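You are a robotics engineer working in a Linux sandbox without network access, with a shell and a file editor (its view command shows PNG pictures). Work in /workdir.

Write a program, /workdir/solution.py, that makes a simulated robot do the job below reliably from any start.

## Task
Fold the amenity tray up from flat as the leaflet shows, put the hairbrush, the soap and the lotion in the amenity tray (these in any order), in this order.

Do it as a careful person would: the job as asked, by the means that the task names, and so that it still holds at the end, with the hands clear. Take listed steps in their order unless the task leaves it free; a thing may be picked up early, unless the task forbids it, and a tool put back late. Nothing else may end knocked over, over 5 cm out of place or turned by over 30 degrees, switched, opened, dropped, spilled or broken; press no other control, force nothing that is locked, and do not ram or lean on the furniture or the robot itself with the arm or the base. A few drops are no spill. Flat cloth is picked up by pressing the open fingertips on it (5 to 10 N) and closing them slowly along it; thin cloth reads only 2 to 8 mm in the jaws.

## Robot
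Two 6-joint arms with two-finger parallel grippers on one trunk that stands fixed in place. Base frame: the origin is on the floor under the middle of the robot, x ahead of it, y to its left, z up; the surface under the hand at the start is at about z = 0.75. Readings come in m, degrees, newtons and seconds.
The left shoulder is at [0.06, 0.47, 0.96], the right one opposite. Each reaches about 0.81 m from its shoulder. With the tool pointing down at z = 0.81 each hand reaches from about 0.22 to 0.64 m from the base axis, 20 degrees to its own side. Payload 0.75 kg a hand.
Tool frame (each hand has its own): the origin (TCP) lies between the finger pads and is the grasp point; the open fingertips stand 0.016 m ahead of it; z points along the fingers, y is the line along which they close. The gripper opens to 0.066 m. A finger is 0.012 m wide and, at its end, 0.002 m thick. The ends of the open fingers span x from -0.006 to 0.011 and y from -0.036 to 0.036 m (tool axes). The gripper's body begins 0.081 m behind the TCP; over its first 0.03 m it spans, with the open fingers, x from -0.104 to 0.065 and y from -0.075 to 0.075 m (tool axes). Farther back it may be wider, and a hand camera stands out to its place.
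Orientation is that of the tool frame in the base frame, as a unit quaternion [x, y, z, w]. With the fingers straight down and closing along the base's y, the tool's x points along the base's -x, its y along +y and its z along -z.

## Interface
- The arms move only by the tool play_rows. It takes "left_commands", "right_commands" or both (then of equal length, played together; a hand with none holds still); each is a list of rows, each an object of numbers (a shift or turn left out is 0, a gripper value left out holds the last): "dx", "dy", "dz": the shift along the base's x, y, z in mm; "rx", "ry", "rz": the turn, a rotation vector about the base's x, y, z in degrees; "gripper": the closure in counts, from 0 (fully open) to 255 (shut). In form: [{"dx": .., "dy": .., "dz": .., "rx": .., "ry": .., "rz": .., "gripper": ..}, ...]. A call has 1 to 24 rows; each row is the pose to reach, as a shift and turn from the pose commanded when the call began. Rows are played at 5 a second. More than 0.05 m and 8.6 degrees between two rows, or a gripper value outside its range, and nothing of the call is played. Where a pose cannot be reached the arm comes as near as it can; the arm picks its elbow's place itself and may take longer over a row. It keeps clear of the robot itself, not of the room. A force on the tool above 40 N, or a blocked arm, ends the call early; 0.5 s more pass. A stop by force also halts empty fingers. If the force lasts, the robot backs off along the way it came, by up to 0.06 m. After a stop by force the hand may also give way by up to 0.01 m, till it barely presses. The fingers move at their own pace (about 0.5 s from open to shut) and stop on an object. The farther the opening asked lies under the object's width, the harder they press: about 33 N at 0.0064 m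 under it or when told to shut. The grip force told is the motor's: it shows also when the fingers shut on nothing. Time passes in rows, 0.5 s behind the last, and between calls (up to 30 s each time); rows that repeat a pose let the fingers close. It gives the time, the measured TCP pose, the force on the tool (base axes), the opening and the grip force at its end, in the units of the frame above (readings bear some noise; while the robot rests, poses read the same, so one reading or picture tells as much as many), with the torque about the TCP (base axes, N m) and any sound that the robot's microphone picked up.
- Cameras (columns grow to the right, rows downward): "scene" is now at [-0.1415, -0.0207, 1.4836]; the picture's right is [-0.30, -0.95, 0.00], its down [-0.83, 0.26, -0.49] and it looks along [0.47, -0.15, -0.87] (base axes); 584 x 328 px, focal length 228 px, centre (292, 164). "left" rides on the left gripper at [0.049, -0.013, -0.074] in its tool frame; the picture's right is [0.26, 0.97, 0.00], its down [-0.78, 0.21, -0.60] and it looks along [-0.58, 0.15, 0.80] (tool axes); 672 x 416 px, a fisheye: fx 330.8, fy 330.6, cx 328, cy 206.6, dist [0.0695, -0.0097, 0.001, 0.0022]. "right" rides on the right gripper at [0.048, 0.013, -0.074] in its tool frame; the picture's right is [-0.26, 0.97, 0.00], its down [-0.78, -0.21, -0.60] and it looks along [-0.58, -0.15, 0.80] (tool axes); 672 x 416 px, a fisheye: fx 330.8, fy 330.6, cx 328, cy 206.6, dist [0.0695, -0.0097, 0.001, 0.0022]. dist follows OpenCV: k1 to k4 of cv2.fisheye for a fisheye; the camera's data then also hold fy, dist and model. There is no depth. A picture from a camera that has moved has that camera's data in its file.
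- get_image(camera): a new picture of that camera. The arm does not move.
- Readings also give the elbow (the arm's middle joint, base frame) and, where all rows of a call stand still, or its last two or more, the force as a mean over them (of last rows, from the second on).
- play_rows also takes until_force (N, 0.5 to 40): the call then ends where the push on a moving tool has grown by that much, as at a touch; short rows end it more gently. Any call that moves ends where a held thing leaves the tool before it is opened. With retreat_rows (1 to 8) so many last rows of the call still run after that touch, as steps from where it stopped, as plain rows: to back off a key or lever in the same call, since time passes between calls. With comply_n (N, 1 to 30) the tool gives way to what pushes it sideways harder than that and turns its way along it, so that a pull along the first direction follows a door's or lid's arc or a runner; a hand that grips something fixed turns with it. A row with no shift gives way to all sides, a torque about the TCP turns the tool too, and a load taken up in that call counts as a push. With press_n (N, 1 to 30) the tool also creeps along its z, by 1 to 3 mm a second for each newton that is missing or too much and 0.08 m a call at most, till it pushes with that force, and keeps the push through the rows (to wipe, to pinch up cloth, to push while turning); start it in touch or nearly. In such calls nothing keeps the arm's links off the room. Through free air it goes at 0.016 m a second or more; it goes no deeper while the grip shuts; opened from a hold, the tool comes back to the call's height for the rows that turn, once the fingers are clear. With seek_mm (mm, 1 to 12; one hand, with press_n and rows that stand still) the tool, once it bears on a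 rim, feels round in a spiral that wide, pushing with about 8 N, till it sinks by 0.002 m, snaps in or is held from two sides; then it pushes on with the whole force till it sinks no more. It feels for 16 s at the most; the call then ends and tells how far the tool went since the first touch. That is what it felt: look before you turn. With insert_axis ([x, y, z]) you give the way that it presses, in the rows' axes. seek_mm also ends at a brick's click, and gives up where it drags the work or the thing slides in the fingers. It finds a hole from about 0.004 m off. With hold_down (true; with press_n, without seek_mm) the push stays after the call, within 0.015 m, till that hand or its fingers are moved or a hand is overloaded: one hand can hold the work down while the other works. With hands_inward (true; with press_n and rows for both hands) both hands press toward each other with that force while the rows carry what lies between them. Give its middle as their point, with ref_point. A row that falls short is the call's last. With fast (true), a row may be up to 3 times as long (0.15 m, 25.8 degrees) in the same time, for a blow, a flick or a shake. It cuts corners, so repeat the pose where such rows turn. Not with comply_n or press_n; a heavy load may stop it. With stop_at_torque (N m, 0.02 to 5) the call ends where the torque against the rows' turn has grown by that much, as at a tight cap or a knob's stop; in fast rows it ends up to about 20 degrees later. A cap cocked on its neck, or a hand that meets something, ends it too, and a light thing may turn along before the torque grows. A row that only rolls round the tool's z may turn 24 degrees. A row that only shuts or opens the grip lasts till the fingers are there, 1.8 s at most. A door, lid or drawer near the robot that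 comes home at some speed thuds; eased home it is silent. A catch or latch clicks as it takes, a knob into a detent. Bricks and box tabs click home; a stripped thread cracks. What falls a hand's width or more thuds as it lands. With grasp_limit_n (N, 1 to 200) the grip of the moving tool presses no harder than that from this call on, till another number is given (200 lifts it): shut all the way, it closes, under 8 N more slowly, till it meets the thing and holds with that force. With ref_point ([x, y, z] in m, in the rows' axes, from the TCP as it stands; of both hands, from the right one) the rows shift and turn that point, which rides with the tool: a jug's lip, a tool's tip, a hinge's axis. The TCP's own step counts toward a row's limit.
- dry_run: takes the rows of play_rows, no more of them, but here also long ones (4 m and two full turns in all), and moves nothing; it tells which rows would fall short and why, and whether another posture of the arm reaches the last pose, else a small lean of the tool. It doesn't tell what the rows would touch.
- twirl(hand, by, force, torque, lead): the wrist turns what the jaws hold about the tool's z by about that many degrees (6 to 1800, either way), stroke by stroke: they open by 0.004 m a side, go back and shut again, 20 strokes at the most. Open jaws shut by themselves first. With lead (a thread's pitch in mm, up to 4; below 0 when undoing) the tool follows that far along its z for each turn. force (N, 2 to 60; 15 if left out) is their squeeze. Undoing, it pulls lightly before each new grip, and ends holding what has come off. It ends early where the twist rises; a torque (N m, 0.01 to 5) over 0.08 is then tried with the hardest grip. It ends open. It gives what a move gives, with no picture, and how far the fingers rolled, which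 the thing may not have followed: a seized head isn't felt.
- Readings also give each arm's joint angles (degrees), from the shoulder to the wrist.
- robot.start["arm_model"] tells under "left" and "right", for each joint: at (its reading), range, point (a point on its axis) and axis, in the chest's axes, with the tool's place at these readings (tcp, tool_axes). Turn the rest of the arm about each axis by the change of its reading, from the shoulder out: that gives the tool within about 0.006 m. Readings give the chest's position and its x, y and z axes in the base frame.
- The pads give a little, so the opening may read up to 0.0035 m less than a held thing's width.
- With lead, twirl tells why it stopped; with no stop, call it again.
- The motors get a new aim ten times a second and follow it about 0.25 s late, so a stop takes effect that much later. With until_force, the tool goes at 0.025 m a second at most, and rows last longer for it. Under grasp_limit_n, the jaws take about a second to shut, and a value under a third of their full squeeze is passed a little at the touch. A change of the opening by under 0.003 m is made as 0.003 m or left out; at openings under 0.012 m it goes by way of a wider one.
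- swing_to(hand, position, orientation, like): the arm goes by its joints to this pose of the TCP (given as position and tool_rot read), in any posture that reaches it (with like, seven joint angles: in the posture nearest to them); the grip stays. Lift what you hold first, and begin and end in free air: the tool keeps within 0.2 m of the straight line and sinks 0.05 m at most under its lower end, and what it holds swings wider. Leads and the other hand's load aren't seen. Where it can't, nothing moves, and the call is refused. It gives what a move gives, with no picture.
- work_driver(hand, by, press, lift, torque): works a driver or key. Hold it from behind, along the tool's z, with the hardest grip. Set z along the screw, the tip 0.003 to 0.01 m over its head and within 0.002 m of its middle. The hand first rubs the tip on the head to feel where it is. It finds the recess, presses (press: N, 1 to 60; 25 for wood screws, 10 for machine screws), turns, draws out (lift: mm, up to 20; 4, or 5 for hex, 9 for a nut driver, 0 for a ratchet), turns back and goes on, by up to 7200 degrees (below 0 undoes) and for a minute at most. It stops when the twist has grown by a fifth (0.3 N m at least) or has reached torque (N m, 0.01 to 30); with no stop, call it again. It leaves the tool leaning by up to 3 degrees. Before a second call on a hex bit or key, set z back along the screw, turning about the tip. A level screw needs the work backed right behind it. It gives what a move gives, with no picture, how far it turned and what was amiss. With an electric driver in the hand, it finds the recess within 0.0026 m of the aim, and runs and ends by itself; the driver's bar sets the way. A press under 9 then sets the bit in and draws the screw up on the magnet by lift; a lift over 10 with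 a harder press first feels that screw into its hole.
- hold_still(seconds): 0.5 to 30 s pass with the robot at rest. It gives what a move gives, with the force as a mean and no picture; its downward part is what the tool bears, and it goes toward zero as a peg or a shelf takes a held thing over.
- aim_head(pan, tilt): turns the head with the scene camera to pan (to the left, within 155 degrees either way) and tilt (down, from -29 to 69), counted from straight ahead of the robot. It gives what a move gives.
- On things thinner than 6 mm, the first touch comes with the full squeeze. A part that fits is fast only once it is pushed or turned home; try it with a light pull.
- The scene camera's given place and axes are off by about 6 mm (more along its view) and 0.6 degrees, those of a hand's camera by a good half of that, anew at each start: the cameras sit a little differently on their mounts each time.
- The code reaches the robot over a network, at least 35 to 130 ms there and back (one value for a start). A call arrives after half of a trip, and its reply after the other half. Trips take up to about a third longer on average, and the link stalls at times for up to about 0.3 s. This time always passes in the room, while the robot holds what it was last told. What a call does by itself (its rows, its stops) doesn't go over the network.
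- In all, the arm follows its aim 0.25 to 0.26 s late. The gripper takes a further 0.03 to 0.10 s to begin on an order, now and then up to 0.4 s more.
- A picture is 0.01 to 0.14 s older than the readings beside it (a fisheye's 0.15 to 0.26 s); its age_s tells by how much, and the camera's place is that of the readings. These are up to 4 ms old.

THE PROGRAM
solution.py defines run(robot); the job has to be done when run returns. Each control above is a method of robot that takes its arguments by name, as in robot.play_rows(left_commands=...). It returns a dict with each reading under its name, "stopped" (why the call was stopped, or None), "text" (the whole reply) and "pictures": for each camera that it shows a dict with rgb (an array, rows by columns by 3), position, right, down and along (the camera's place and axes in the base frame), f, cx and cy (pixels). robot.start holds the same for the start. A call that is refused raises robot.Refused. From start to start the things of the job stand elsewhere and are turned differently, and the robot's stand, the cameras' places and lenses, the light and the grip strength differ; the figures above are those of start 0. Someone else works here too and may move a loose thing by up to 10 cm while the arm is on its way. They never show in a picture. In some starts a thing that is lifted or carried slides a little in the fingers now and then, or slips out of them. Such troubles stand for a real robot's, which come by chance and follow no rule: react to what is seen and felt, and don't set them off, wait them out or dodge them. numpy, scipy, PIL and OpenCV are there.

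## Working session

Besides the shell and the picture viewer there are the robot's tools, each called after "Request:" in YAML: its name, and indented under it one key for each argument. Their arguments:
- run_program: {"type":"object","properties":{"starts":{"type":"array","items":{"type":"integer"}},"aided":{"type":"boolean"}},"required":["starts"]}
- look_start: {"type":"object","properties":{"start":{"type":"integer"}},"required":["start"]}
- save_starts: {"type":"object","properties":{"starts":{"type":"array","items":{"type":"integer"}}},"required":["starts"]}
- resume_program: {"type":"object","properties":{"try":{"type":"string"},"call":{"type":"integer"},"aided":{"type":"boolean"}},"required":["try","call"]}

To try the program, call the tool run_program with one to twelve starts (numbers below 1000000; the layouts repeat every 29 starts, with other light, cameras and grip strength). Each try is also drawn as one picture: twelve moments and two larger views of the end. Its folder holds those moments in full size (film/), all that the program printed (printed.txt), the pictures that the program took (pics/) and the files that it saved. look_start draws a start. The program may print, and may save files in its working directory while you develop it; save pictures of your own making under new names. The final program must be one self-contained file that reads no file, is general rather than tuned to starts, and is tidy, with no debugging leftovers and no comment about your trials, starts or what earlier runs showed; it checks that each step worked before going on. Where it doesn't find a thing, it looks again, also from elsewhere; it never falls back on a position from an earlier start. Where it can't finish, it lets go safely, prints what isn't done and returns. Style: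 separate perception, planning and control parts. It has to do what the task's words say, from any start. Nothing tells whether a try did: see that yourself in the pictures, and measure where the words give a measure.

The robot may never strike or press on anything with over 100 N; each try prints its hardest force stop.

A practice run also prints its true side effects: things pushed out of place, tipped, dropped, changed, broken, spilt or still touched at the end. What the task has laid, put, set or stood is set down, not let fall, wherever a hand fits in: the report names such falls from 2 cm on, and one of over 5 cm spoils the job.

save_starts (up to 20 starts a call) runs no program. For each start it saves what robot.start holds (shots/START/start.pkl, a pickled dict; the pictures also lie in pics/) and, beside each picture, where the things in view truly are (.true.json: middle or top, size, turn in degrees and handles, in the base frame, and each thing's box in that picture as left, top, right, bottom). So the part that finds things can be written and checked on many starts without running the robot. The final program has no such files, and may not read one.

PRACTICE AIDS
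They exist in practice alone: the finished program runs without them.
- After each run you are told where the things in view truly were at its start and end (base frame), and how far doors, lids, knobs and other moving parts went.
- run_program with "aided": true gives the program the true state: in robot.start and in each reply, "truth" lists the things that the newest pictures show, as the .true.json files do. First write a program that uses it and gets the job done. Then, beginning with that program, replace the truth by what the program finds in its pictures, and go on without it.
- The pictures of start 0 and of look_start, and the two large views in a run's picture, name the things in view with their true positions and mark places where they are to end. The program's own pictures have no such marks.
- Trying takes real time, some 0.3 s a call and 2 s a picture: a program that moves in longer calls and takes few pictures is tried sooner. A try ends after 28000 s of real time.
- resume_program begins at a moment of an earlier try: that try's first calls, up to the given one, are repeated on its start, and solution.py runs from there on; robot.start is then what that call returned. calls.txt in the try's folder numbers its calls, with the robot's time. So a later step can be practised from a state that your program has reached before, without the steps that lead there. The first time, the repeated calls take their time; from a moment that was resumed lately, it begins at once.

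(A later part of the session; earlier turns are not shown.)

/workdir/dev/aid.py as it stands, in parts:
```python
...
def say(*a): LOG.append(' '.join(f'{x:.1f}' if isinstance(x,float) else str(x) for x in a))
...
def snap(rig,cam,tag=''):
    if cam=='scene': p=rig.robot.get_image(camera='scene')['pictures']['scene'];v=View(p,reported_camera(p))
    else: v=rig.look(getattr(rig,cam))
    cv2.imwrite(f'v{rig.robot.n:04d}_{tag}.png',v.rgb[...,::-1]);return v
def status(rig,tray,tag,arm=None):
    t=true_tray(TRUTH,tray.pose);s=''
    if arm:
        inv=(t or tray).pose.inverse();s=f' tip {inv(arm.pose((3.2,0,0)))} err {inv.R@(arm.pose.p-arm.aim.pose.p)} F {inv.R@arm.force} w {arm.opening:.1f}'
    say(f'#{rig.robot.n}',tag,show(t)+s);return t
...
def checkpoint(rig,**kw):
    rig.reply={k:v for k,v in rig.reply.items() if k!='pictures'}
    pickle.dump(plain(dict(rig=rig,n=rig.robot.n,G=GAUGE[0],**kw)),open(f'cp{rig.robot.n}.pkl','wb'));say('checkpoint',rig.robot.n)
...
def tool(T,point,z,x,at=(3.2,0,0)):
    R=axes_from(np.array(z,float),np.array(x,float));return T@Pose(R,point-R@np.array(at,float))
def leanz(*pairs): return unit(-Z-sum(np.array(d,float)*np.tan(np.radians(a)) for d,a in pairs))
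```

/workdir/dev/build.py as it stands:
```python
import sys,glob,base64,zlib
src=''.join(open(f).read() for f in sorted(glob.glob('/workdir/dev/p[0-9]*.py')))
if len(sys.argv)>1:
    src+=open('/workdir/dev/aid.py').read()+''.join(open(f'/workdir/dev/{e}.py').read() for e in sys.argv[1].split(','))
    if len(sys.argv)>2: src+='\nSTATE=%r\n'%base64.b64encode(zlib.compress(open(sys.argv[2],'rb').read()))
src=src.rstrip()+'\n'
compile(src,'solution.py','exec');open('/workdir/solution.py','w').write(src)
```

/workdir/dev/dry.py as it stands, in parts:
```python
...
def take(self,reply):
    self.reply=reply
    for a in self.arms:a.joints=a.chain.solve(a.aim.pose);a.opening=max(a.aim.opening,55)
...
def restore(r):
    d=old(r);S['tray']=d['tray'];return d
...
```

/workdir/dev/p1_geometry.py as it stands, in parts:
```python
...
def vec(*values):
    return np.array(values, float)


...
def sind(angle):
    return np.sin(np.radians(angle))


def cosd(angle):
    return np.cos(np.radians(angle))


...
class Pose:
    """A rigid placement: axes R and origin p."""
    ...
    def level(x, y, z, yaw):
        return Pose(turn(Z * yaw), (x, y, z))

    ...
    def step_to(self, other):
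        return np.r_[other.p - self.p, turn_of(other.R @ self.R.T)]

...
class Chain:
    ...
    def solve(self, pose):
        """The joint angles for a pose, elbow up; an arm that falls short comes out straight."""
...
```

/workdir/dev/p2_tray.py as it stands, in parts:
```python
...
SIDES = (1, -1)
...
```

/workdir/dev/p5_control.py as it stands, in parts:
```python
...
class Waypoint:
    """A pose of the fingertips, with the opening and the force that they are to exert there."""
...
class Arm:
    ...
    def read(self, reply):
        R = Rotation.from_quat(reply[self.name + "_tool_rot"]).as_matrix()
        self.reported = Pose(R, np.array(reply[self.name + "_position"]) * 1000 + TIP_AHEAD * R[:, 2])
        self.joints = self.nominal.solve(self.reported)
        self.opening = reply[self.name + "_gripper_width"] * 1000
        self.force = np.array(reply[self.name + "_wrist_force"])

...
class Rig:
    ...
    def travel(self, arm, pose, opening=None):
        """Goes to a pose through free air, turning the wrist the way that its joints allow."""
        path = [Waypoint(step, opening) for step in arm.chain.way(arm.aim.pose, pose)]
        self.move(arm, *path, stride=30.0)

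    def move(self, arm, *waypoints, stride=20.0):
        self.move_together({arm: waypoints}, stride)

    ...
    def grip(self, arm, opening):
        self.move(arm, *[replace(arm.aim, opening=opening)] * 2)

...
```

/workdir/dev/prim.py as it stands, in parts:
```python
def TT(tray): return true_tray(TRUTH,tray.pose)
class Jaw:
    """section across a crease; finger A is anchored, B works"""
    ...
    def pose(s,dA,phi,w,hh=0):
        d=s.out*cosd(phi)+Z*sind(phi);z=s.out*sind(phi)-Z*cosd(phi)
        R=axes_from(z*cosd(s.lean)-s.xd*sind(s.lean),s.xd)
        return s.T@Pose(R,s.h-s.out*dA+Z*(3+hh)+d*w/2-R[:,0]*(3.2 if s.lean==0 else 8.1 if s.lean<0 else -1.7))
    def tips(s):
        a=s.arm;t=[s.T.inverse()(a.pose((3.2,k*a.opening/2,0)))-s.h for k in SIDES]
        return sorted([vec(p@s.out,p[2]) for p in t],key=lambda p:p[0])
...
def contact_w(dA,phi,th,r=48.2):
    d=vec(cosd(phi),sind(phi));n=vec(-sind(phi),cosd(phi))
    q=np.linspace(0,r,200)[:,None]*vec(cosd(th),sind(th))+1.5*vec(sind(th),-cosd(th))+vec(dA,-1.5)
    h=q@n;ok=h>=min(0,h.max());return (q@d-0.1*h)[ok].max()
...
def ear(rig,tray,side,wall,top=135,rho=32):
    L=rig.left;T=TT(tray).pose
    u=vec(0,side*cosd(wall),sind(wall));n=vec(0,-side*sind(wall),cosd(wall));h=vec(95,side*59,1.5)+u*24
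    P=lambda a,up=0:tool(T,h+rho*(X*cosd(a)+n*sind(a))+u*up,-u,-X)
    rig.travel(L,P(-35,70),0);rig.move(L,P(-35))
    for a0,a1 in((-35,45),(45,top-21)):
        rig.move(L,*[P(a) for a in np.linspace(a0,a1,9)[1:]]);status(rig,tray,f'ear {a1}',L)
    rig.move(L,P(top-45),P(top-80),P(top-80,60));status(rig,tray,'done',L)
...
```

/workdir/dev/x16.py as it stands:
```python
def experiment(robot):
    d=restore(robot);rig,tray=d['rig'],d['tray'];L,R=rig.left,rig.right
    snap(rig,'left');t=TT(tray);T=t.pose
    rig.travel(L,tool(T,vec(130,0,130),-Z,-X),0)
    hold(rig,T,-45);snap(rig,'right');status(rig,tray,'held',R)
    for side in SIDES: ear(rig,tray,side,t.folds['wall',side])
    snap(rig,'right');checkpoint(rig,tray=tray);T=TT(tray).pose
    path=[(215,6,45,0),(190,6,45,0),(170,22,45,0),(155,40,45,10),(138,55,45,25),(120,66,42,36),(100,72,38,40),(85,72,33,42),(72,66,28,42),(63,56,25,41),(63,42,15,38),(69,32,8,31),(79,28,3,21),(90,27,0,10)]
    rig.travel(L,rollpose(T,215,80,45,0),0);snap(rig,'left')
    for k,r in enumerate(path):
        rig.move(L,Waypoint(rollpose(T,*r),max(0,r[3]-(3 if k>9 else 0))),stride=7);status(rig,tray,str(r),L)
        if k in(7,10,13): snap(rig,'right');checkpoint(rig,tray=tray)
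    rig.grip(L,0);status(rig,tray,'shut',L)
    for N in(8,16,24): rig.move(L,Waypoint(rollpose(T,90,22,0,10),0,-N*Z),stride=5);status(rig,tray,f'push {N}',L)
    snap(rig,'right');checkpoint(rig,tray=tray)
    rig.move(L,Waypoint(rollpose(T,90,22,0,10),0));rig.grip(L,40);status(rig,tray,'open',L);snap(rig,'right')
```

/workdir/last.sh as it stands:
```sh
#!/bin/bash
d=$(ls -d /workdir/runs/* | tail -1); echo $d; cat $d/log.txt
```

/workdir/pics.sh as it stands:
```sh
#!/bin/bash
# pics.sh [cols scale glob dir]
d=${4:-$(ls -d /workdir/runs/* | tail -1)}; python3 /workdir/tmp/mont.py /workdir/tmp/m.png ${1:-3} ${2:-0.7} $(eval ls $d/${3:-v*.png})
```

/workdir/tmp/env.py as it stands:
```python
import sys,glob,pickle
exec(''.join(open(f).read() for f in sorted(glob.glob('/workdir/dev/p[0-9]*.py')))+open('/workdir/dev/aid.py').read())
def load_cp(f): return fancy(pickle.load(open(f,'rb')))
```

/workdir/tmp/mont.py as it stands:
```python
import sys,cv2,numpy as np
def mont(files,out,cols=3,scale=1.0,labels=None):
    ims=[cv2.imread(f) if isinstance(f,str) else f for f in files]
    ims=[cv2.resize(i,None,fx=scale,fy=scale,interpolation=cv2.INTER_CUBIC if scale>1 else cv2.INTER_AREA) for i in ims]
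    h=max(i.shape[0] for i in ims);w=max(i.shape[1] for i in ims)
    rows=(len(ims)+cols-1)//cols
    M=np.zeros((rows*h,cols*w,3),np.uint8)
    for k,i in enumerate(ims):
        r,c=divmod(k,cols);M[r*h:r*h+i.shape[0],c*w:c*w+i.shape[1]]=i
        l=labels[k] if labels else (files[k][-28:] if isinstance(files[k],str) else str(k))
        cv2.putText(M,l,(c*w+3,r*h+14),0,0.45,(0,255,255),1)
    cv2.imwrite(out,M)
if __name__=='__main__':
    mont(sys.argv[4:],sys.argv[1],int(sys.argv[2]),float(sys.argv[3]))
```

```bash
cd /workdir; python3 - <<'E'
s=open('/workdir/dev/prim.py').read()
a=s.index("    u=vec(0,side*cosd(wall)");b=s.index("    rig.travel(L,P(-35,70)")
s=s[:a]+"    h=vec(95,side*(59+26*cosd(wall)),22)\n    P=lambda a,up=0:tool(T,h+rho*(X*cosd(a)-side*Y*sind(a))+Z*up,-Z,-X)\n"+s[b:]
s=s.replace("P(-35,70),0);rig.move(L,P(-35))","P(-45,70),0);rig.move(L,P(-45))").replace("((-35,45),(45","((-45,45),(45")
open('/workdir/dev/prim.py','w').write(s)
E
python3 dev/build.py prim,x16 runs/031_start22/cp191.pkl; python3 dev/dry.py
```

```text
dry ok
```

Request:
resume_program:
  try: "031_start22"
  call: 191
  aided: true

```text
start 22: the program ran to its end; ended at 460 s after 48 calls; force stops 0; side effects: amenity is still touched; picture: runs/033_start22/film.png
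truly, at the start (base frame, m): amenity tray middle [0.337, 0.013, 0.751], turned 85.0 degrees; hairbrush middle [0.303, -0.313, 0.768], turned -116.0 degrees; amenity tray inside top [0.333, 0.013, 0.753], turned 85.0 degrees; soap middle [0.395, -0.314, 0.769], turned -116.0 degrees; lotion middle [0.355, -0.394, 0.795], turned -116.0 degrees; amenity tray front wall middle [0.42, 0.006, 0.751], turned to -0.0 degrees (shut 90.0, open 0.0); amenity tray back wall middle [0.255, 0.02, 0.751], turned to -0.0 degrees (shut 90.0, open 0.0); amenity tray right outer wall middle [0.347, 0.135, 0.751], turned to 0.0 degrees (shut 90.0, open 0.0); amenity tray left outer wall middle [0.328, -0.109, 0.751], turned to 0.0 degrees (shut 90.0, open 0.0); amenity tray right front ear middle [0.429, 0.127, 0.751], turned to 0.0 degrees (shut 90.0, open 0.0); amenity tray right wall top middle [0.349, 0.162, 0.751], turned to -0.0 degrees (shut 90.0, open 0.0); amenity tray left front ear middle [0.409, -0.114, 0.751], turned to -0.0 degrees (shut 90.0, open 0.0); amenity tray right back ear middle [0.266, 0.14, 0.751], turned to -0.0 degrees (shut 90.0, open 0.0); amenity tray left wall top middle [0.325, -0.136, 0.751], turned to -0.0 degrees (shut 90.0, open 0.0); amenity tray left back ear middle [0.246, -0.101, 0.751], turned to 0.0 degrees (shut 90.0, open 0.0); toiletries board middle [0.346, -0.334, 0.754], turned -116.0 degrees
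truly, at the end (base frame, m): amenity tray middle [0.401, 0.138, 0.751], turned 87.0 degrees; hairbrush middle [0.303, -0.313, 0.768], turned -116.0 degrees; amenity tray inside top [0.397, 0.138, 0.753], turned 87.0 degrees; soap middle [0.395, -0.314, 0.769], turned -116.0 degrees; lotion middle [0.355, -0.394, 0.795], turned -116.0 degrees; amenity tray right outer wall middle [0.407, 0.26, 0.752], turned to 1.0 degrees (shut 90.0, open 0.0); amenity tray right wall top middle [0.409, 0.288, 0.752], turned to 1.8 degrees (shut 90.0, open 0.0); amenity tray right back ear middle [0.341, 0.262, 0.773], turned to 2.3 degrees (shut 90.0, open 0.0); amenity tray right inner wall middle [0.41, 0.305, 0.772], turned to 50.5 degrees (shut 90.0, open 0.0); amenity tray right front ear middle [0.47, 0.255, 0.774], turned to 1.5 degrees (shut 90.0, open 0.0); amenity tray front wall middle [0.464, 0.135, 0.775], turned to 79.4 degrees (shut 90.0, open 0.0); amenity tray back wall middle [0.334, 0.142, 0.774], turned to 70.0 degrees (shut 90.0, open 0.0); amenity tray left outer wall middle [0.394, 0.016, 0.752], turned to 0.7 degrees (shut 90.0, open 0.0); amenity tray left front ear middle [0.458, 0.014, 0.774], turned to -1.2 degrees (shut 90.0, open 0.0); amenity tray left back ear middle [0.328, 0.021, 0.773], turned to -0.4 degrees (shut 90.0, open 0.0); amenity tray left wall top middle [0.393, -0.012, 0.752], turned to 0.1 degrees (shut 90.0, open 0.0)
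truly, parts that move: amenity tray front wall turns from 90 (shut) to 0 (open) degrees: -0 at the start, -0 to 111.9 on the way, 79.4 at the end; amenity tray back wall turns from 90 (shut) to 0 (open) degrees: -0 at the start, -0 to 116.6 on the way, 70 at the end; amenity tray right outer wall turns from 90 (shut) to 0 (open) degrees: 0 at the start, -4.2 to 2.4 on the way, 1 at the end; amenity tray left outer wall turns from 90 (shut) to 0 (open) degrees: 0 at the start, 0 to 1 on the way, 0.7 at the end; amenity tray right front ear turns from 90 (shut) to 0 (open) degrees: 0 at the start, -1.3 to 14.1 on the way, 1.5 at the end; amenity tray right wall top turns from 90 (shut) to 0 (open) degrees: -0 at the start, -0 to 15 on the way, 1.8 at the end; amenity tray left front ear turns from 90 (shut) to 0 (open) degrees: -0 at the start, -1.3 to -0 on the way, -1.2 at the end; amenity tray right back ear turns from 90 (shut) to 0 (open) degrees: -0 at the start, -0.3 to 15 on the way, 2.3 at the end
```

```bash
cd /workdir; ./last.sh | sed 's/ -(e [^)]*)//' ; ./pics.sh 3 0.75
```

```text
/workdir/runs/033_start22
#200 held [399.0 138.4 89.0] W 70,64 +(e -0,-1 o 0,nan,28) tip [-38.5   0.4   7. ] err [2.5 0.5 1.2] F [ 0.3  1.5 15.4] w 0.0
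#203 ear 45 [399.2 138.4 88.9 tilt 1] W 111,64 +(e 15,-1 o -4,3,28) tip [122.8  50.7  20.7] err [ 5.3  5.1 -1.3] F [6.7 7.5 4.3] w 0.0
#204 ear 114 [406.2 134.6 85.3 tilt 1] W 117,64 +(e 8,-1 o -3,2,28) tip [104.9  52.2  19.4] err [22.4  1.1 -2.5] F [14.5  9.7  8.5] w 0.0
#205 done [407.1 134.2 84.8] W 70,64 +(e 2,nan o 0,1,28) tip [113.7  58.3  81.2] err [ 0.2  0.1 -0.8] F [-0.6 -0.3 -2.5] w 0.0
#208 ear 45 [406.9 134.3 84.9] W 70,104 +(e 2,14 o -2,1,28) tip [126.8 -56.   24. ] err [ 9.3 -7.7  2.1] F [ 0.7 -8.5 -1.4] w 0.0
#209 ear 114 [406.5 134.4 85.0] W 70,112 +(e 2,10 o -2,2,28) tip [105.  -54.1  26.6] err [ 23.3 -11.9   4.7] F [11.2  3.2  8. ] w 0.0
#210 done [402.9 135.8 87.2] W 70,80 +(e nan,1 o 0,1,28) tip [112.3 -53.7  82.1] err [ 2.2 -0.5  0.1] F [-0.   0.2 -2.2] w 0.0
checkpoint 211
#215 (215, 6, 45, 0) [402.8 135.9 87.3] W 70,79 +(e 2,1 o 0,1,28) tip [215.5  -0.4   6.3] err [ 0.6 -0.1  0.3] F [-0.7  2.9  2. ] w 0.0
#216 (190, 6, 45, 0) [402.8 135.9 87.3] W 70,79 +(e 2,1 o 0,1,28) tip [190.7  -0.4   6.2] err [ 0.8 -0.1  0.2] F [ 0.7 -2.7 -2. ] w 0.0
#217 (170, 22, 45, 0) [402.8 135.9 87.3] W 70,79 +(e 2,1 o 0,7,49) tip [174.5  -2.2  23.2] err [ 4.6 -2.   1.2] F [ 2.1 -2.7 -1.4] w 0.0
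#218 (155, 40, 45, 10) [402.8 135.9 87.3] W 70,79 +(e 2,1 o 2,15,64) tip [164.6  -0.7  34.1] err [ 6.2 -0.5 -2.4] F [ 3.3 -3.3 -4.7] w 8.7
#219 (138, 55, 45, 25) [402.8 135.8 87.2] W 70,79 +(e 2,1 o 2,9,70) tip [150.4  -0.6  45.4] err [ 3.6 -0.5 -0.8] F [ 1.8 -1.2 -1.6] w 25.8
#220 (120, 66, 42, 36) [402.8 135.8 87.2] W 70,79 +(e 2,2 o 2,13,80) tip [137.6  -0.7  53.1] err [ 4.2 -0.6 -0.9] F [ 1.4  1.  -3.6] w 36.7
#221 (100, 72, 38, 40) [402.8 135.8 87.2] W 70,79 +(e 2,2 o 2,13,99) tip [119.7  -1.9  59. ] err [ 4.  -1.8 -0.7] F [ 2.3  0.2 -1.8] w 40.0
#222 (85, 72, 33, 42) [402.8 135.8 87.2] W 70,79 +(e 2,2 o 1,2,51) tip [102.5   0.2  59.9] err [-0.2  0.3 -0.6] F [ 0.3  0.4 -2.9] w 43.1
checkpoint 223
#224 (72, 66, 28, 42) [402.8 135.8 87.2] W 70,79 +(e 2,2 o 1,2,50) tip [90.   0.2 55.3] err [-0.5  0.3 -0.8] F [0.9 3.7 1.1] w 43.1
#225 (63, 56, 25, 41) [402.8 135.8 87.2] W 70,79 +(e 2,2 o 1,2,50) tip [82.1 -0.2 47.3] err [ 0.5 -0.1 -0. ] F [1.8 2.3 0.4] w 40.0
#226 (63, 42, 15, 38) [402.8 135.8 87.2] W 70,79 +(e 2,2 o 1,2,50) tip [81.1  0.1 37.2] err [-0.2  0.2  0.1] F [ 1.5  3.3 -0.2] w 35.3
checkpoint 227
#228 (69, 32, 8, 31) [402.8 135.8 87.2] W 70,79 +(e 2,2 o 1,2,50) tip [84.7  0.9 30.1] err [0.3 1.  0.2] F [1.9 3.9 1.2] w 28.3
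#229 (79, 28, 3, 21) [402.8 135.8 87.2] W 70,79 +(e 2,2 o 1,2,50) tip [90.6 -0.3 27.9] err [ 1.1 -0.2  0.4] F [1.5 3.3 0.7] w 18.2
#230 (90, 27, 0, 10) [402.8 135.8 87.2] W 70,79 +(e 2,2 o 1,2,50) tip [95.2  0.3 27.3] err [0.2 0.4 0.3] F [2.2 3.2 0.8] w 6.4
checkpoint 231
#232 shut [402.8 135.8 87.2] W 70,79 +(e 2,2 o 1,2,50) tip [94.8 -0.1 27.3] err [-0.2 -0.   0.3] F [1.6 2.1 1.3] w 0.0
#233 push 8 [402.8 135.8 87.2] W 70,79 +(e 2,2 o 1,2,50) tip [97.1  2.9 16.7] err [ 2.   3.  -5.3] F [ 0.1 -0.5  1.2] w 0.0
#234 push 16 [402.8 135.8 87.2] W 70,79 +(e 2,2 o 1,2,50) tip [99.2  6.3 12. ] err [  4.1   6.4 -10.1] F [-0.3 -0.8  1.8] w 0.0
#235 push 24 [402.8 135.8 87.2] W 70,79 +(e 2,2 o 1,2,50) tip [101.3   9.8   7.3] err [  6.3   9.9 -14.8] F [ 0.2 -1.3  1.4] w 0.0
checkpoint 236
#238 open [402.8 135.8 87.2] W 70,79 +(e 2,2 o 1,2,50) tip [99.7  7.9 10. ] err [  4.7   8.  -12.1] F [ 0.2 -2.1 -1.4] w 40.0
```

View /workdir/tmp/m.png

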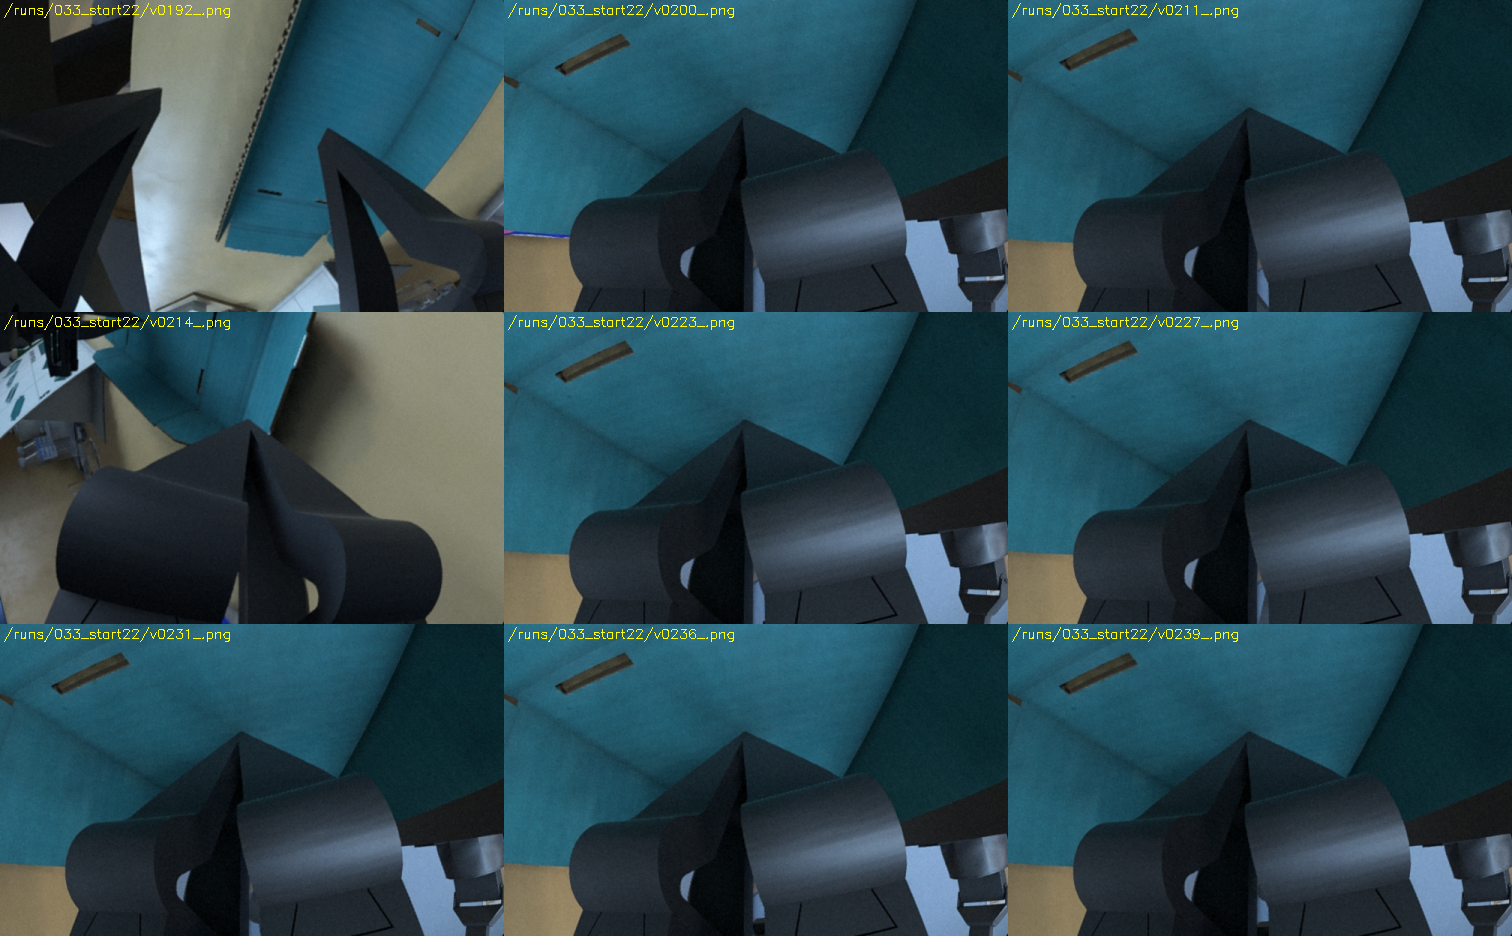

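```bash
cd /workdir
cat >> dev/prim.py <<'E'
def ear(rig,tray,side,wall=82,top=140,s=28,r=22,flip=1):
    L=rig.left;T=TT(tray).pose
    def P(a,up=0,wl=wall):
        u=vec(0,side*cosd(wl),sind(wl));n=vec(0,-side*sind(wl),cosd(wl));e=X*cosd(a)+n*sind(a)
        return tool(T,vec(95,side*59,1.5)+u*(r+up)+e*s,-u,e*flip)
    rig.travel(L,P(0,70),40);rig.move(L,P(0));rig.grip(L,0);status(rig,tray,'pinch',L)
    for a0,a1 in((0,30),(30,60),(60,100),(100,top),(top,95)):
        rig.move(L,*[P(a) for a in np.linspace(a0,a1,9)[1:]]);status(rig,tray,f'ear {a1}',L)
    rig.grip(L,25);rig.move(L,P(95,60));status(rig,tray,'done',L)
def hold(rig,T,x,lean=35,N=20):
    R=rig.right;P=lambda h:tool(T,vec(x,0,3+h),leanz((-X,lean)),-X,at=(8.1,0,0))
    rig.travel(R,P(110),40);rig.move(R,P(10));rig.move(R,P(0),stride=4);rig.move(R,Waypoint(P(0),40,-N*Z),stride=8)
E
python3 - <<'E'
s=open('/workdir/dev/x16.py').read()
s=s.replace("    for side in SIDES: ear(rig,tray,side,t.folds['wall',side])\n","    checkpoint(rig,tray=tray)\n    for side in SIDES: ear(rig,tray,side,flip=-side)\n")
s=s.replace("tool(T,vec(130,0,130),-Z,-X),0)","tool(T,vec(130,0,130),-Z,-X),40)")
open('/workdir/dev/x16.py','w').write(s)
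E
python3 dev/build.py prim,x16 runs/031_start22/cp191.pkl; python3 dev/dry.py
cat > tmp/t.py <<'E'
exec(open('/workdir/tmp/env.py').read())
d=load_cp('/workdir/runs/031_start22/cp191.pkl');L=d['rig'].left;T=Pose.level(399,138,750,89)
for side in SIDES:
  for flip in SIDES:
    wl=82;u=vec(0,side*cosd(wl),sind(wl));n=vec(0,-side*sind(wl),cosd(wl))
    print(side,flip,[L.chain.solve(tool(T,vec(95,side*59,1.5)+u*22+e*28,-u,e*flip))[3:] for a in(0,70,140) for e in [X*cosd(a)+n*sind(a)]])
E
python3 tmp/t.py
```

```text
dry ok
1 1 [array([-11.8,  30.5, -39.6]), array([ -10.9,   33.9, -110.9]), array([ -11.3,   35.5, -176.7])]
1 -1 [array([-11.8,  30. , 139.6]), array([-10.6,  34.3,  67.9]), array([-11.2,  36.3,   3.3])]
-1 1 [array([  1.8,  62.9, -63.6]), array([ 2.3, 61.2,  9.1]), array([ 2.5, 63.9, 81.6])]
-1 -1 [array([  1.7,  62.5, 115.7]), array([   2.3,   60.4, -170.9]), array([  2.6,  63.7, -97.7])]
```

```bash
cd /workdir; cat >> dev/prim.py <<'E'
def hold(rig,T,x,lean=35,N=20):
    R=rig.right;P=lambda h:tool(T,vec(x,0,3+h),leanz((-X,lean)),-Y)
    rig.travel(R,P(110),0);rig.move(R,P(10));rig.move(R,P(0),stride=4);rig.move(R,Waypoint(P(0),0,-N*Z),stride=8)
E
sed -i "s/snap(rig,'right')/None/g" dev/x16.py; python3 dev/build.py prim,x16 runs/031_start22/cp191.pkl; python3 dev/dry.py
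```

```text
dry ok
```

Request:
resume_program:
  try: "031_start22"
  call: 191
  aided: true

```text
start 22: the program ran to its end; ended at 480 s after 47 calls; force stops 1, the hardest at 44 N; side effects: amenity is still touched; amenity right side is still touched; amenity right inner is still touched; picture: runs/034_start22/film.png
truly, at the start (base frame, m): amenity tray middle [0.337, 0.013, 0.751], turned 85.0 degrees; hairbrush middle [0.303, -0.313, 0.768], turned -116.0 degrees; amenity tray inside top [0.333, 0.013, 0.753], turned 85.0 degrees; soap middle [0.395, -0.314, 0.769], turned -116.0 degrees; lotion middle [0.355, -0.394, 0.795], turned -116.0 degrees; amenity tray front wall middle [0.42, 0.006, 0.751], turned to -0.0 degrees (shut 90.0, open 0.0); amenity tray back wall middle [0.255, 0.02, 0.751], turned to -0.0 degrees (shut 90.0, open 0.0); amenity tray right outer wall middle [0.347, 0.135, 0.751], turned to 0.0 degrees (shut 90.0, open 0.0); amenity tray left outer wall middle [0.328, -0.109, 0.751], turned to 0.0 degrees (shut 90.0, open 0.0); amenity tray right front ear middle [0.429, 0.127, 0.751], turned to 0.0 degrees (shut 90.0, open 0.0); amenity tray right wall top middle [0.349, 0.162, 0.751], turned to -0.0 degrees (shut 90.0, open 0.0); amenity tray left front ear middle [0.409, -0.114, 0.751], turned to -0.0 degrees (shut 90.0, open 0.0); amenity tray right back ear middle [0.266, 0.14, 0.751], turned to -0.0 degrees (shut 90.0, open 0.0); amenity tray left wall top middle [0.325, -0.136, 0.751], turned to -0.0 degrees (shut 90.0, open 0.0); amenity tray left back ear middle [0.246, -0.101, 0.751], turned to 0.0 degrees (shut 90.0, open 0.0); toiletries board middle [0.346, -0.334, 0.754], turned -116.0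 degrees
truly, at the end (base frame, m): amenity tray middle [0.397, 0.142, 0.751], turned 89.0 degrees; hairbrush middle [0.303, -0.313, 0.768], turned -116.0 degrees; amenity tray inside top [0.393, 0.142, 0.753], turned 89.0 degrees; soap middle [0.395, -0.314, 0.769], turned -116.0 degrees; lotion middle [0.355, -0.394, 0.795], turned -116.0 degrees; amenity tray right wall top middle [0.399, 0.24, 0.803], turned to 7.9 degrees (shut 90.0, open 0.0); amenity tray right inner wall middle [0.399, 0.217, 0.798], turned to 101.7 degrees (shut 90.0, open 0.0); amenity tray right outer wall middle [0.399, 0.24, 0.776], turned to 89.6 degrees (shut 90.0, open 0.0); amenity tray right front ear middle [0.441, 0.236, 0.781], turned to 89.4 degrees (shut 90.0, open 0.0); amenity tray right back ear middle [0.355, 0.238, 0.782], turned to 89.4 degrees (shut 90.0, open 0.0); amenity tray left outer wall middle [0.395, 0.019, 0.752], turned to 0.0 degrees (shut 90.0, open 0.0); amenity tray back wall middle [0.329, 0.143, 0.774], turned to 68.1 degrees (shut 90.0, open 0.0); amenity tray front wall middle [0.464, 0.14, 0.774], turned to 71.5 degrees (shut 90.0, open 0.0); amenity tray left back ear middle [0.327, 0.022, 0.773], turned to -0.4 degrees (shut 90.0, open 0.0); amenity tray left front ear middle [0.462, 0.02, 0.773], turned to -1.2 degrees (shut 90.0, open 0.0); amenity tray left wall top middle [0.394, -0.008, 0.752], turned to 0.1 degrees (shut 90.0, open 0.0)
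truly, parts that move: amenity tray front wall turns from 90 (shut) to 0 (open) degrees: -0 at the start, -0 to 82.1 on the way, 71.5 at the end; amenity tray back wall turns from 90 (shut) to 0 (open) degrees: -0 at the start, -0 to 81 on the way, 68.1 at the end; amenity tray right outer wall turns from 90 (shut) to 0 (open) degrees: 0 at the start, 0 to 96.3 on the way, 89.6 at the end; amenity tray left outer wall turns from 90 (shut) to 0 (open) degrees: 0 at the start, 0 to 0 on the way, 0 at the end; amenity tray right front ear turns from 90 (shut) to 0 (open) degrees: 0 at the start, -1.3 to 136.1 on the way, 89.4 at the end; amenity tray right wall top turns from 90 (shut) to 0 (open) degrees: -0 at the start, -0 to 15.4 on the way, 7.9 at the end; amenity tray left front ear turns from 90 (shut) to 0 (open) degrees: -0 at the start, -1.3 to -0 on the way, -1.2 at the end; amenity tray right back ear turns from 90 (shut) to 0 (open) degrees: -0 at the start, -0.4 to 139.7 on the way, 89.4 at the end
```

```bash
cd /workdir; ./last.sh | sed 's/ -(e [^)]*)//'
```

```text
/workdir/runs/034_start22
#200 held [399.2 139.2 89.0] W 70,64 +(e -0,-1 o 0,nan,28) tip [-44.1   0.1   3.9] err [1.7 0.1 0.8] F [-3.5  2.3 16.6] w 0.0
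checkpoint 200
#203 pinch [399.0 139.2 89.0] W 80,64 +(e -0,nan o 0,0,28) tip [123.4  60.8  22.3] err [ 0.4 -1.1 -1. ] F [-0.9 -0.3  4. ] w 2.2
#204 ear 30 [399.0 139.1 89.1] W 81,64 +(e 29,-1 o 0,0,28) tip [119.9  46.9  24.5] err [ 0.3 -0.8 -0.8] F [-0.4  0.5 -4.2] w 2.2
#205 ear 60 [398.9 139.1 89.1] W 81,64 +(e 59,-1 o 0,0,28) tip [109.7  36.7  26.4] err [ 0.5 -0.9 -0.3] F [1.5 2.2 1. ] w 2.0
#206 ear 100 [399.0 139.1 89.1] W 80,64 +(e 100,-1 o 0,0,28) tip [89.9 33.2 27. ] err [-0.4 -1.2 -0.1] F [1.  1.7 0.8] w 2.0
#207 ear 140 [398.9 139.1 89.1] W 80,64 +(e 140,nan o 0,0,28) tip [73.  43.4 25.7] err [-0.7 -0.4 -0.1] F [-0.8 -0.5  3.7] w 2.2
#208 ear 95 [398.9 139.1 89.1] W 80,64 +(e 95,-1 o 0,0,28) tip [92.4 32.7 27. ] err [-0.3 -1.3 -0.2] F [-2.6 -4.5 -3.1] w 2.0
#210 done [398.9 139.3 89.1] W 69,64 +(e 71,nan o 0,0,28) tip [93.2 42.2 86.3] err [ 0.6 -0.2 -0.3] F [-0.5  0.6 -1.8] w 24.9
#213 pinch [398.9 139.3 89.1] W 69,81 +(e 71,-0 o 0,0,28) tip [123.4 -63.7  24.7] err [ 0.5 -1.6  1.4] F [-0.5 -2.9  7.5] w 2.0
#214 ear 30 [399.0 139.3 89.2] W 69,82 +(e 71,29 o 0,0,28) tip [119.9 -49.6  26.5] err [ 0.8 -1.4  1.2] F [-1.8 -5.5 -2.2] w 2.0
#215 ear 60 [399.0 139.3 89.2] W 69,82 +(e 71,59 o 0,0,28) tip [109.5 -39.7  27.9] err [ 0.6 -1.5  1.3] F [-1.6 -4.6 -0.1] w 2.0
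#216 ear 100 [399.0 139.4 89.2] W 69,82 +(e 71,100 o 0,0,28) tip [ 90.2 -36.2  28.6] err [ 0.3 -1.4  1.4] F [3.1 2.4 1.6] w 2.0
#217 ear 140 [399.0 139.4 89.2] W 69,79 +(e 71,136 o 0,0,28) tip [ 74.6 -45.3  27.9] err [ 1.3 -1.1  2.1] F [3.6 3.4 2.6] w 2.5
#218 ear 95 [399.1 139.4 89.2] W 69,80 +(e 71,95 o 0,0,28) tip [ 92.3 -36.1  28.8] err [ 0.  -1.6  1.7] F [-1.2 -3.   0.3] w 2.0
#220 done [399.1 139.4 89.2] W 69,77 +(e 71,70 o 0,0,nan) tip [ 92.1 -43.2  86.9] err [-0.2 -0.4  0.4] F [-0.6  0.5 -2.4] w 24.9
checkpoint 220
#223 (215, 6, 45, 0) [399.1 139.5 89.2] W 69,77 +(e nan,69 o 0,0,28) tip [215.    0.6   6.3] err [0.1 0.7 0.3] F [-0.4  2.6  0.9] w 0.0
#224 (190, 6, 45, 0) [399.1 139.5 89.2] W 69,77 +(e 71,69 o 0,0,28) tip [190.1  -0.1   6.9] err [ 0.2 -0.   0.9] F [ 0.4 -1.7 -2.1] w 0.0
#225 (170, 22, 45, 0) [399.1 139.5 89.2] W 69,77 +(e 71,69 o -0,7,50) tip [174.2  -2.1  23.8] err [ 4.4 -2.   1.8] F [ 2.2 -1.9 -1.3] w 0.0
#226 (155, 40, 45, 10) [399.1 139.5 89.2] W 69,77 +(e 71,69 o 11,10,56) tip [164.   -1.4  36.2] err [ 5.5 -1.3 -0.2] F [ 3.  -1.8 -2.1] w 9.0
#227 (138, 55, 45, 25) [399.1 139.5 89.2] W 69,77 +(e 71,69 o 27,13,63) tip [152.1  -2.2  45.8] err [ 5.5 -2.2 -0.4] F [ 2.3 -0.8 -1.6] w 24.9
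#228 (120, 66, 42, 36) [399.0 139.5 89.3] W 69,75 +(e 71,72 o 46,12,62) tip [136.9  -2.8  54.7] err [ 3.6 -2.5  0.8] F [ 2.3  0.5 -0.5] w 35.3
#229 (100, 72, 38, 40) [399.0 139.5 89.2] W 66,73 +(e 78,81 o 66,10,56) tip [119.   -2.6  61.1] err [ 3.4 -2.5  1.5] F [ 1.9  0.6 -0.5] w 41.2
#230 (85, 72, 33, 42) [399.0 139.5 89.2] W 66,73 +(e 84,86 o 79,10,54) tip [104.8  -1.9  62.4] err [ 2.4 -1.8  1.8] F [ 2.  -0.1 -0.5] w 41.2
checkpoint 230
#231 (72, 66, 28, 42) [399.1 139.4 89.2] W 66,73 +(e 92,91 o 91,10,58) tip [91.3 -1.9 58.4] err [ 0.9 -1.9  2.2] F [1.7 1.9 3.3] w 41.4
#232 (63, 56, 25, 41) [399.1 139.5 89.2] W 66,73 +(e 105,110 o 96,14,71) tip [83.5 -1.7 49.1] err [ 2.  -1.7  1.8] F [3.6 1.5 4.4] w 41.2
#233 (63, 42, 15, 38) [399.1 139.4 89.2] W 66,72 +(e 104,110 o 96,15,81) tip [79.7 -3.3 46.8] err [-1.6 -3.3  9.8] F [ 5.9  7.7 16.6] w 34.7
checkpoint 233
#234 (69, 32, 8, 31) [399.1 139.3 89.1] W 67,72 +(e 104,111 o 96,15,83) tip [79.3 -3.5 48.6] err [-5.1 -3.6 18.9] F [ 9.2 12.8 27.3] w 31.6
#235 (79, 28, 3, 21) [399.1 139.4 89.2] W 66,72 +(e 102,106 o 95,10,90) tip [80.2 -3.6 49.6] err [-9.4 -3.7 22.3] F [ 8.8 14.7 30.5] w 29.7
#236 (90, 27, 0, 10) [399.1 139.3 89.2] W 66,72 +(e 97,100 o 93,7,96) tip [82.2 -3.4 50. ] err [-12.9  -3.5  23.1] F [ 5.8 12.4 31.3] w 28.8
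checkpoint 236
#237 shut [399.1 139.2 89.1] W 68,72 +(e 91,92 o 91,4,104) tip [84.6 -3.6 48.8] err [-10.6  -3.8  21.9] F [ 6.1 11.7 30.5] w 27.7
  #238 stops so far: 1, the hardest at 44 N | stopped in row 4 (left hand): the force on the tool passed its limit at 44 N (the readings are from after the stop); the commanded pose is now the measured one
Traceback (most recent call last):
  File "solution.py", line 778, in run
    try: experiment(Spy(robot))
         ~~~~~~~~~~^^^^^^^^^^^^
  File "solution.py", line 957, in experiment
    for N in(8,16,24): rig.move(L,Waypoint(rollpose(T,90,22,0,10),0,-N*Z),stride=5);status(rig,tray,f'push {N}',L)
                       ~~~~~~~~^^^^^^^^^^^^^^^^^^^^^^^^^^^^^^^^^^^^^^^^^^^^^^^^^^^^
  File "solution.py", line 669, in move
    self.move_together({arm: waypoints}, stride)
    ~~~~~~~~~~~~~~~~~~^^^^^^^^^^^^^^^^^^^^^^^^^^
  File "solution.py", line 694, in move_together
    raise Setback(stop)
<run_path>.Setback: stopped in row 4 (left hand): the force on the tool passed its limit at 44 N (the readings are from after the stop); the commanded pose is now the measured one
```

```bash
cd /workdir
cat > dev/x17.py <<'E'
def experiment(robot):
    d=restore(robot);rig,tray=d['rig'],d['tray'];L,R=rig.left,rig.right
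    snap(rig,'left');T=TT(tray).pose;side=1;wl=78;key=('ear',1,1)
    def P(a,up=0):
        u=vec(0,side*cosd(wl),sind(wl));n=vec(0,-side*sind(wl),cosd(wl));e=X*cosd(a)+n*sind(a)
        return tool(T,vec(95,side*59,1.5)+u*(22+up)+e*28,-u,-e)
    rig.travel(L,P(0,70),40);rig.move(L,P(0));snap(rig,'left');at=0
    def go(a):
        nonlocal at
        rig.move(L,*[P(b) for b in np.linspace(at,a,int(abs(a-at)/6)+2)[1:]]);at=a
    for back,holds in((None,0),(None,0),(None,0),(None,1),(None,1),(None,4),(10,0),(10,0)):
        rig.grip(L,0)
        if back: go(back)
        go(135);m=TT(tray).folds[key]
        for k in range(holds): rig.take(rig.robot.hold_still(seconds=30))
        go(95);rig.grip(L,50);a=TT(tray).folds[key];rig.take(rig.robot.hold_still(seconds=5));say(back,holds,'max',m,'rest',a,TT(tray).folds[key])
E
python3 dev/build.py prim,x17 runs/034_start22/cp200.pkl; python3 dev/dry.py
```

```text
dry ok
```

Request:
resume_program:
  try: "034_start22"
  call: 200
  aided: true

```text
start 22: the program ran to its end; ended at 716 s after 52 calls; force stops 0; side effects: amenity is still touched; amenity right back ear is still touched; picture: runs/035_start22/film.png
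truly, at the start (base frame, m): amenity tray middle [0.337, 0.013, 0.751], turned 85.0 degrees; hairbrush middle [0.303, -0.313, 0.768], turned -116.0 degrees; amenity tray inside top [0.333, 0.013, 0.753], turned 85.0 degrees; soap middle [0.395, -0.314, 0.769], turned -116.0 degrees; lotion middle [0.355, -0.394, 0.795], turned -116.0 degrees; amenity tray front wall middle [0.42, 0.006, 0.751], turned to -0.0 degrees (shut 90.0, open 0.0); amenity tray back wall middle [0.255, 0.02, 0.751], turned to -0.0 degrees (shut 90.0, open 0.0); amenity tray right outer wall middle [0.347, 0.135, 0.751], turned to 0.0 degrees (shut 90.0, open 0.0); amenity tray left outer wall middle [0.328, -0.109, 0.751], turned to 0.0 degrees (shut 90.0, open 0.0); amenity tray right front ear middle [0.429, 0.127, 0.751], turned to 0.0 degrees (shut 90.0, open 0.0); amenity tray right wall top middle [0.349, 0.162, 0.751], turned to -0.0 degrees (shut 90.0, open 0.0); amenity tray left front ear middle [0.409, -0.114, 0.751], turned to -0.0 degrees (shut 90.0, open 0.0); amenity tray right back ear middle [0.266, 0.14, 0.751], turned to -0.0 degrees (shut 90.0, open 0.0); amenity tray left wall top middle [0.325, -0.136, 0.751], turned to -0.0 degrees (shut 90.0, open 0.0); amenity tray left back ear middle [0.246, -0.101, 0.751], turned to 0.0 degrees (shut 90.0, open 0.0); toiletries board middle [0.346, -0.334, 0.754], turned -116.0 degrees
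truly, at the end (base frame, m): amenity tray middle [0.389, 0.147, 0.751], turned 90.0 degrees; hairbrush middle [0.303, -0.313, 0.768], turned -116.0 degrees; amenity tray inside top [0.385, 0.147, 0.753], turned 90.0 degrees; soap middle [0.395, -0.314, 0.769], turned -116.0 degrees; lotion middle [0.355, -0.394, 0.795], turned -116.0 degrees; amenity tray right back ear middle [0.346, 0.251, 0.781], turned to 70.2 degrees (shut 90.0, open 0.0); amenity tray right outer wall middle [0.39, 0.27, 0.752], turned to 0.0 degrees (shut 90.0, open 0.0); amenity tray left outer wall middle [0.388, 0.025, 0.752], turned to 0.5 degrees (shut 90.0, open 0.0); amenity tray right wall top middle [0.39, 0.297, 0.752], turned to 0.0 degrees (shut 90.0, open 0.0); amenity tray back wall middle [0.322, 0.148, 0.774], turned to 70.1 degrees (shut 90.0, open 0.0); amenity tray front wall middle [0.459, 0.147, 0.773], turned to 63.8 degrees (shut 90.0, open 0.0); amenity tray left back ear middle [0.321, 0.027, 0.773], turned to -0.3 degrees (shut 90.0, open 0.0); amenity tray right inner wall middle [0.391, 0.321, 0.762], turned to 27.5 degrees (shut 90.0, open 0.0); amenity tray left wall top middle [0.388, -0.003, 0.752], turned to 0.1 degrees (shut 90.0, open 0.0); amenity tray left front ear middle [0.458, 0.026, 0.772], turned to -1.2 degrees (shut 90.0, open 0.0); amenity tray right front ear middle [0.46, 0.267, 0.772], turned to -1.2 degrees (shut 90.0, open 0.0)
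truly, parts that move: amenity tray front wall turns from 90 (shut) to 0 (open) degrees: -0 at the start, -0 to 63.8 on the way, 63.8 at the end; amenity tray back wall turns from 90 (shut) to 0 (open) degrees: -0 at the start, -0 to 78.3 on the way, 70.1 at the end; amenity tray right outer wall turns from 90 (shut) to 0 (open) degrees: 0 at the start, 0 to 0 on the way, 0 at the end; amenity tray left outer wall turns from 90 (shut) to 0 (open) degrees: 0 at the start, 0 to 0.5 on the way, 0.5 at the end; amenity tray right front ear turns from 90 (shut) to 0 (open) degrees: 0 at the start, -1.3 to 0 on the way, -1.2 at the end; amenity tray right wall top turns from 90 (shut) to 0 (open) degrees: -0 at the start, -0 to -0 on the way, 0 at the end; amenity tray left front ear turns from 90 (shut) to 0 (open) degrees: -0 at the start, -1.3 to -0 on the way, -1.2 at the end; amenity tray right back ear turns from 90 (shut) to 0 (open) degrees: -0 at the start, -0.3 to 135 on the way, 70.2 at the end
```

```bash
cd /workdir; ./last.sh | sed 's/ -(e [^)]*)//'
```

```text
/workdir/runs/035_start22
None 0 max 135.0 rest 68.4 68.4
None 0 max 134.1 rest 71.3 71.3
None 0 max 133.8 rest 73.2 73.2
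None 1 max 133.9 rest 79.8 79.8
None 1 max 134.3 rest 80.0 80.0
None 4 max 133.8 rest 80.0 80.0
10 0 max 134.1 rest 69.0 69.1
10 0 max 133.8 rest 70.2 70.2
```

```bash
cd /workdir
cat >> dev/prim.py <<'E'
def overbend(rig,J,tray,key,th0,top=150,hold=20,r=48.2,fresh=True):
    L=J.arm;dA=min(40,63.5-r*cosd(th0)-1.5*sind(th0));W=lambda phi,w,cmd,hh=0:Waypoint(J.pose(dA,phi,w,hh),cmd,-J.N*Z)
    def rep(tag):
        t=TT(tray);A,B=J.tips();say(f'  {tag} ang',t.folds[key],t.folds['ear',1,key[1]],'A',A,'B',B,f'w {L.opening:.1f} G',rig.reply['left_grasp_force'],f'N {J.N:.0f} F',J.T.R.T@L.force,J.T.step_to(t.pose)[[0,1,5]],t.tilt)
    J.N=0
    if fresh: rig.travel(L,J.pose(dA,0,66,75),66);snap(rig,'left')
    rig.move(L,W(0,66,66,8));rig.move(L,W(0,66,66),stride=3);J.N=20;rig.move(L,W(0,66,66),stride=10)
    for a0,a1 in((th0,125),(125,138),(138,144),(144,top)):
        rows=[]
        for a in np.linspace(a0,a1,int((a1-a0)/3)+2)[1:]:
            p=np.interp(a,[th0,125,145],[0,36,42]);J.N=np.interp(a,[115,145],[20,33]);w=contact_w(dA,p,a,r)-0.5;rows.append(W(p,w,max(0,w-np.interp(a,[110,145],[3.5,9]))))
        rig.move(L,*rows);rep(f'th {a:.0f} phi {p:.0f} w {w:.1f}')
    rig.take(rig.robot.hold_still(seconds=hold));rep('held')
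    w0=L.opening;J.N=14;rig.move(L,W(p,w0,w0),stride=30);J.N=8;rig.move(L,*[W(q,w,w+1) for a in np.linspace(135,85,8) for q in [np.interp(a,[85,135],[18,40])] for w in [contact_w(dA,q,a,r)+2]])
    J.N=0;rig.move(L,W(15,66,66,3),W(0,66,66,3),W(0,66,66,75));rep('back')
E
python3 - <<'E'
s=open('/workdir/dev/x16.py').read()
s=s.replace("    rig.travel(L,tool(T,vec(130,0,130)","""    for side in SIDES:
        t=TT(tray);overbend(rig,Jaw(L,t.pose,Y*side*59+X*0,Y*side,X),tray,('wall',side),t.folds['wall',side])
    checkpoint(rig,tray=tray);T=TT(tray).pose
    rig.travel(L,tool(T,vec(130,0,130)""").replace("flip=-side","flip=-side,wall=87,top=150")
s=s.replace("    rig.grip(L,0);status(rig,tray,'shut',L)","    return\n    rig.grip(L,0);status(rig,tray,'shut',L)")
open('/workdir/dev/x16.py','w').write(s)
s=open('/workdir/dev/prim.py').read()
s=s.replace("""    for a0,a1 in((0,30),(30,60),(60,100),(100,top),(top,95)):
        rig.move(L,*[P(a) for a in np.linspace(a0,a1,9)[1:]]);status(rig,tray,f'ear {a1}',L)""","""    for a0,a1 in((0,top),(top,95)):
        rig.move(L,*[P(a) for a in np.linspace(a0,a1,int(abs(a1-a0)/5.5)+2)[1:]]);status(rig,tray,f'ear {a1}',L)
        if a1==top: rig.take(rig.robot.hold_still(seconds=12))""")
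open('/workdir/dev/prim.py','w').write(s)
E
python3 dev/build.py prim,x16 runs/031_start22/cp191.pkl; python3 dev/dry.py
```

```text
dry ok
```

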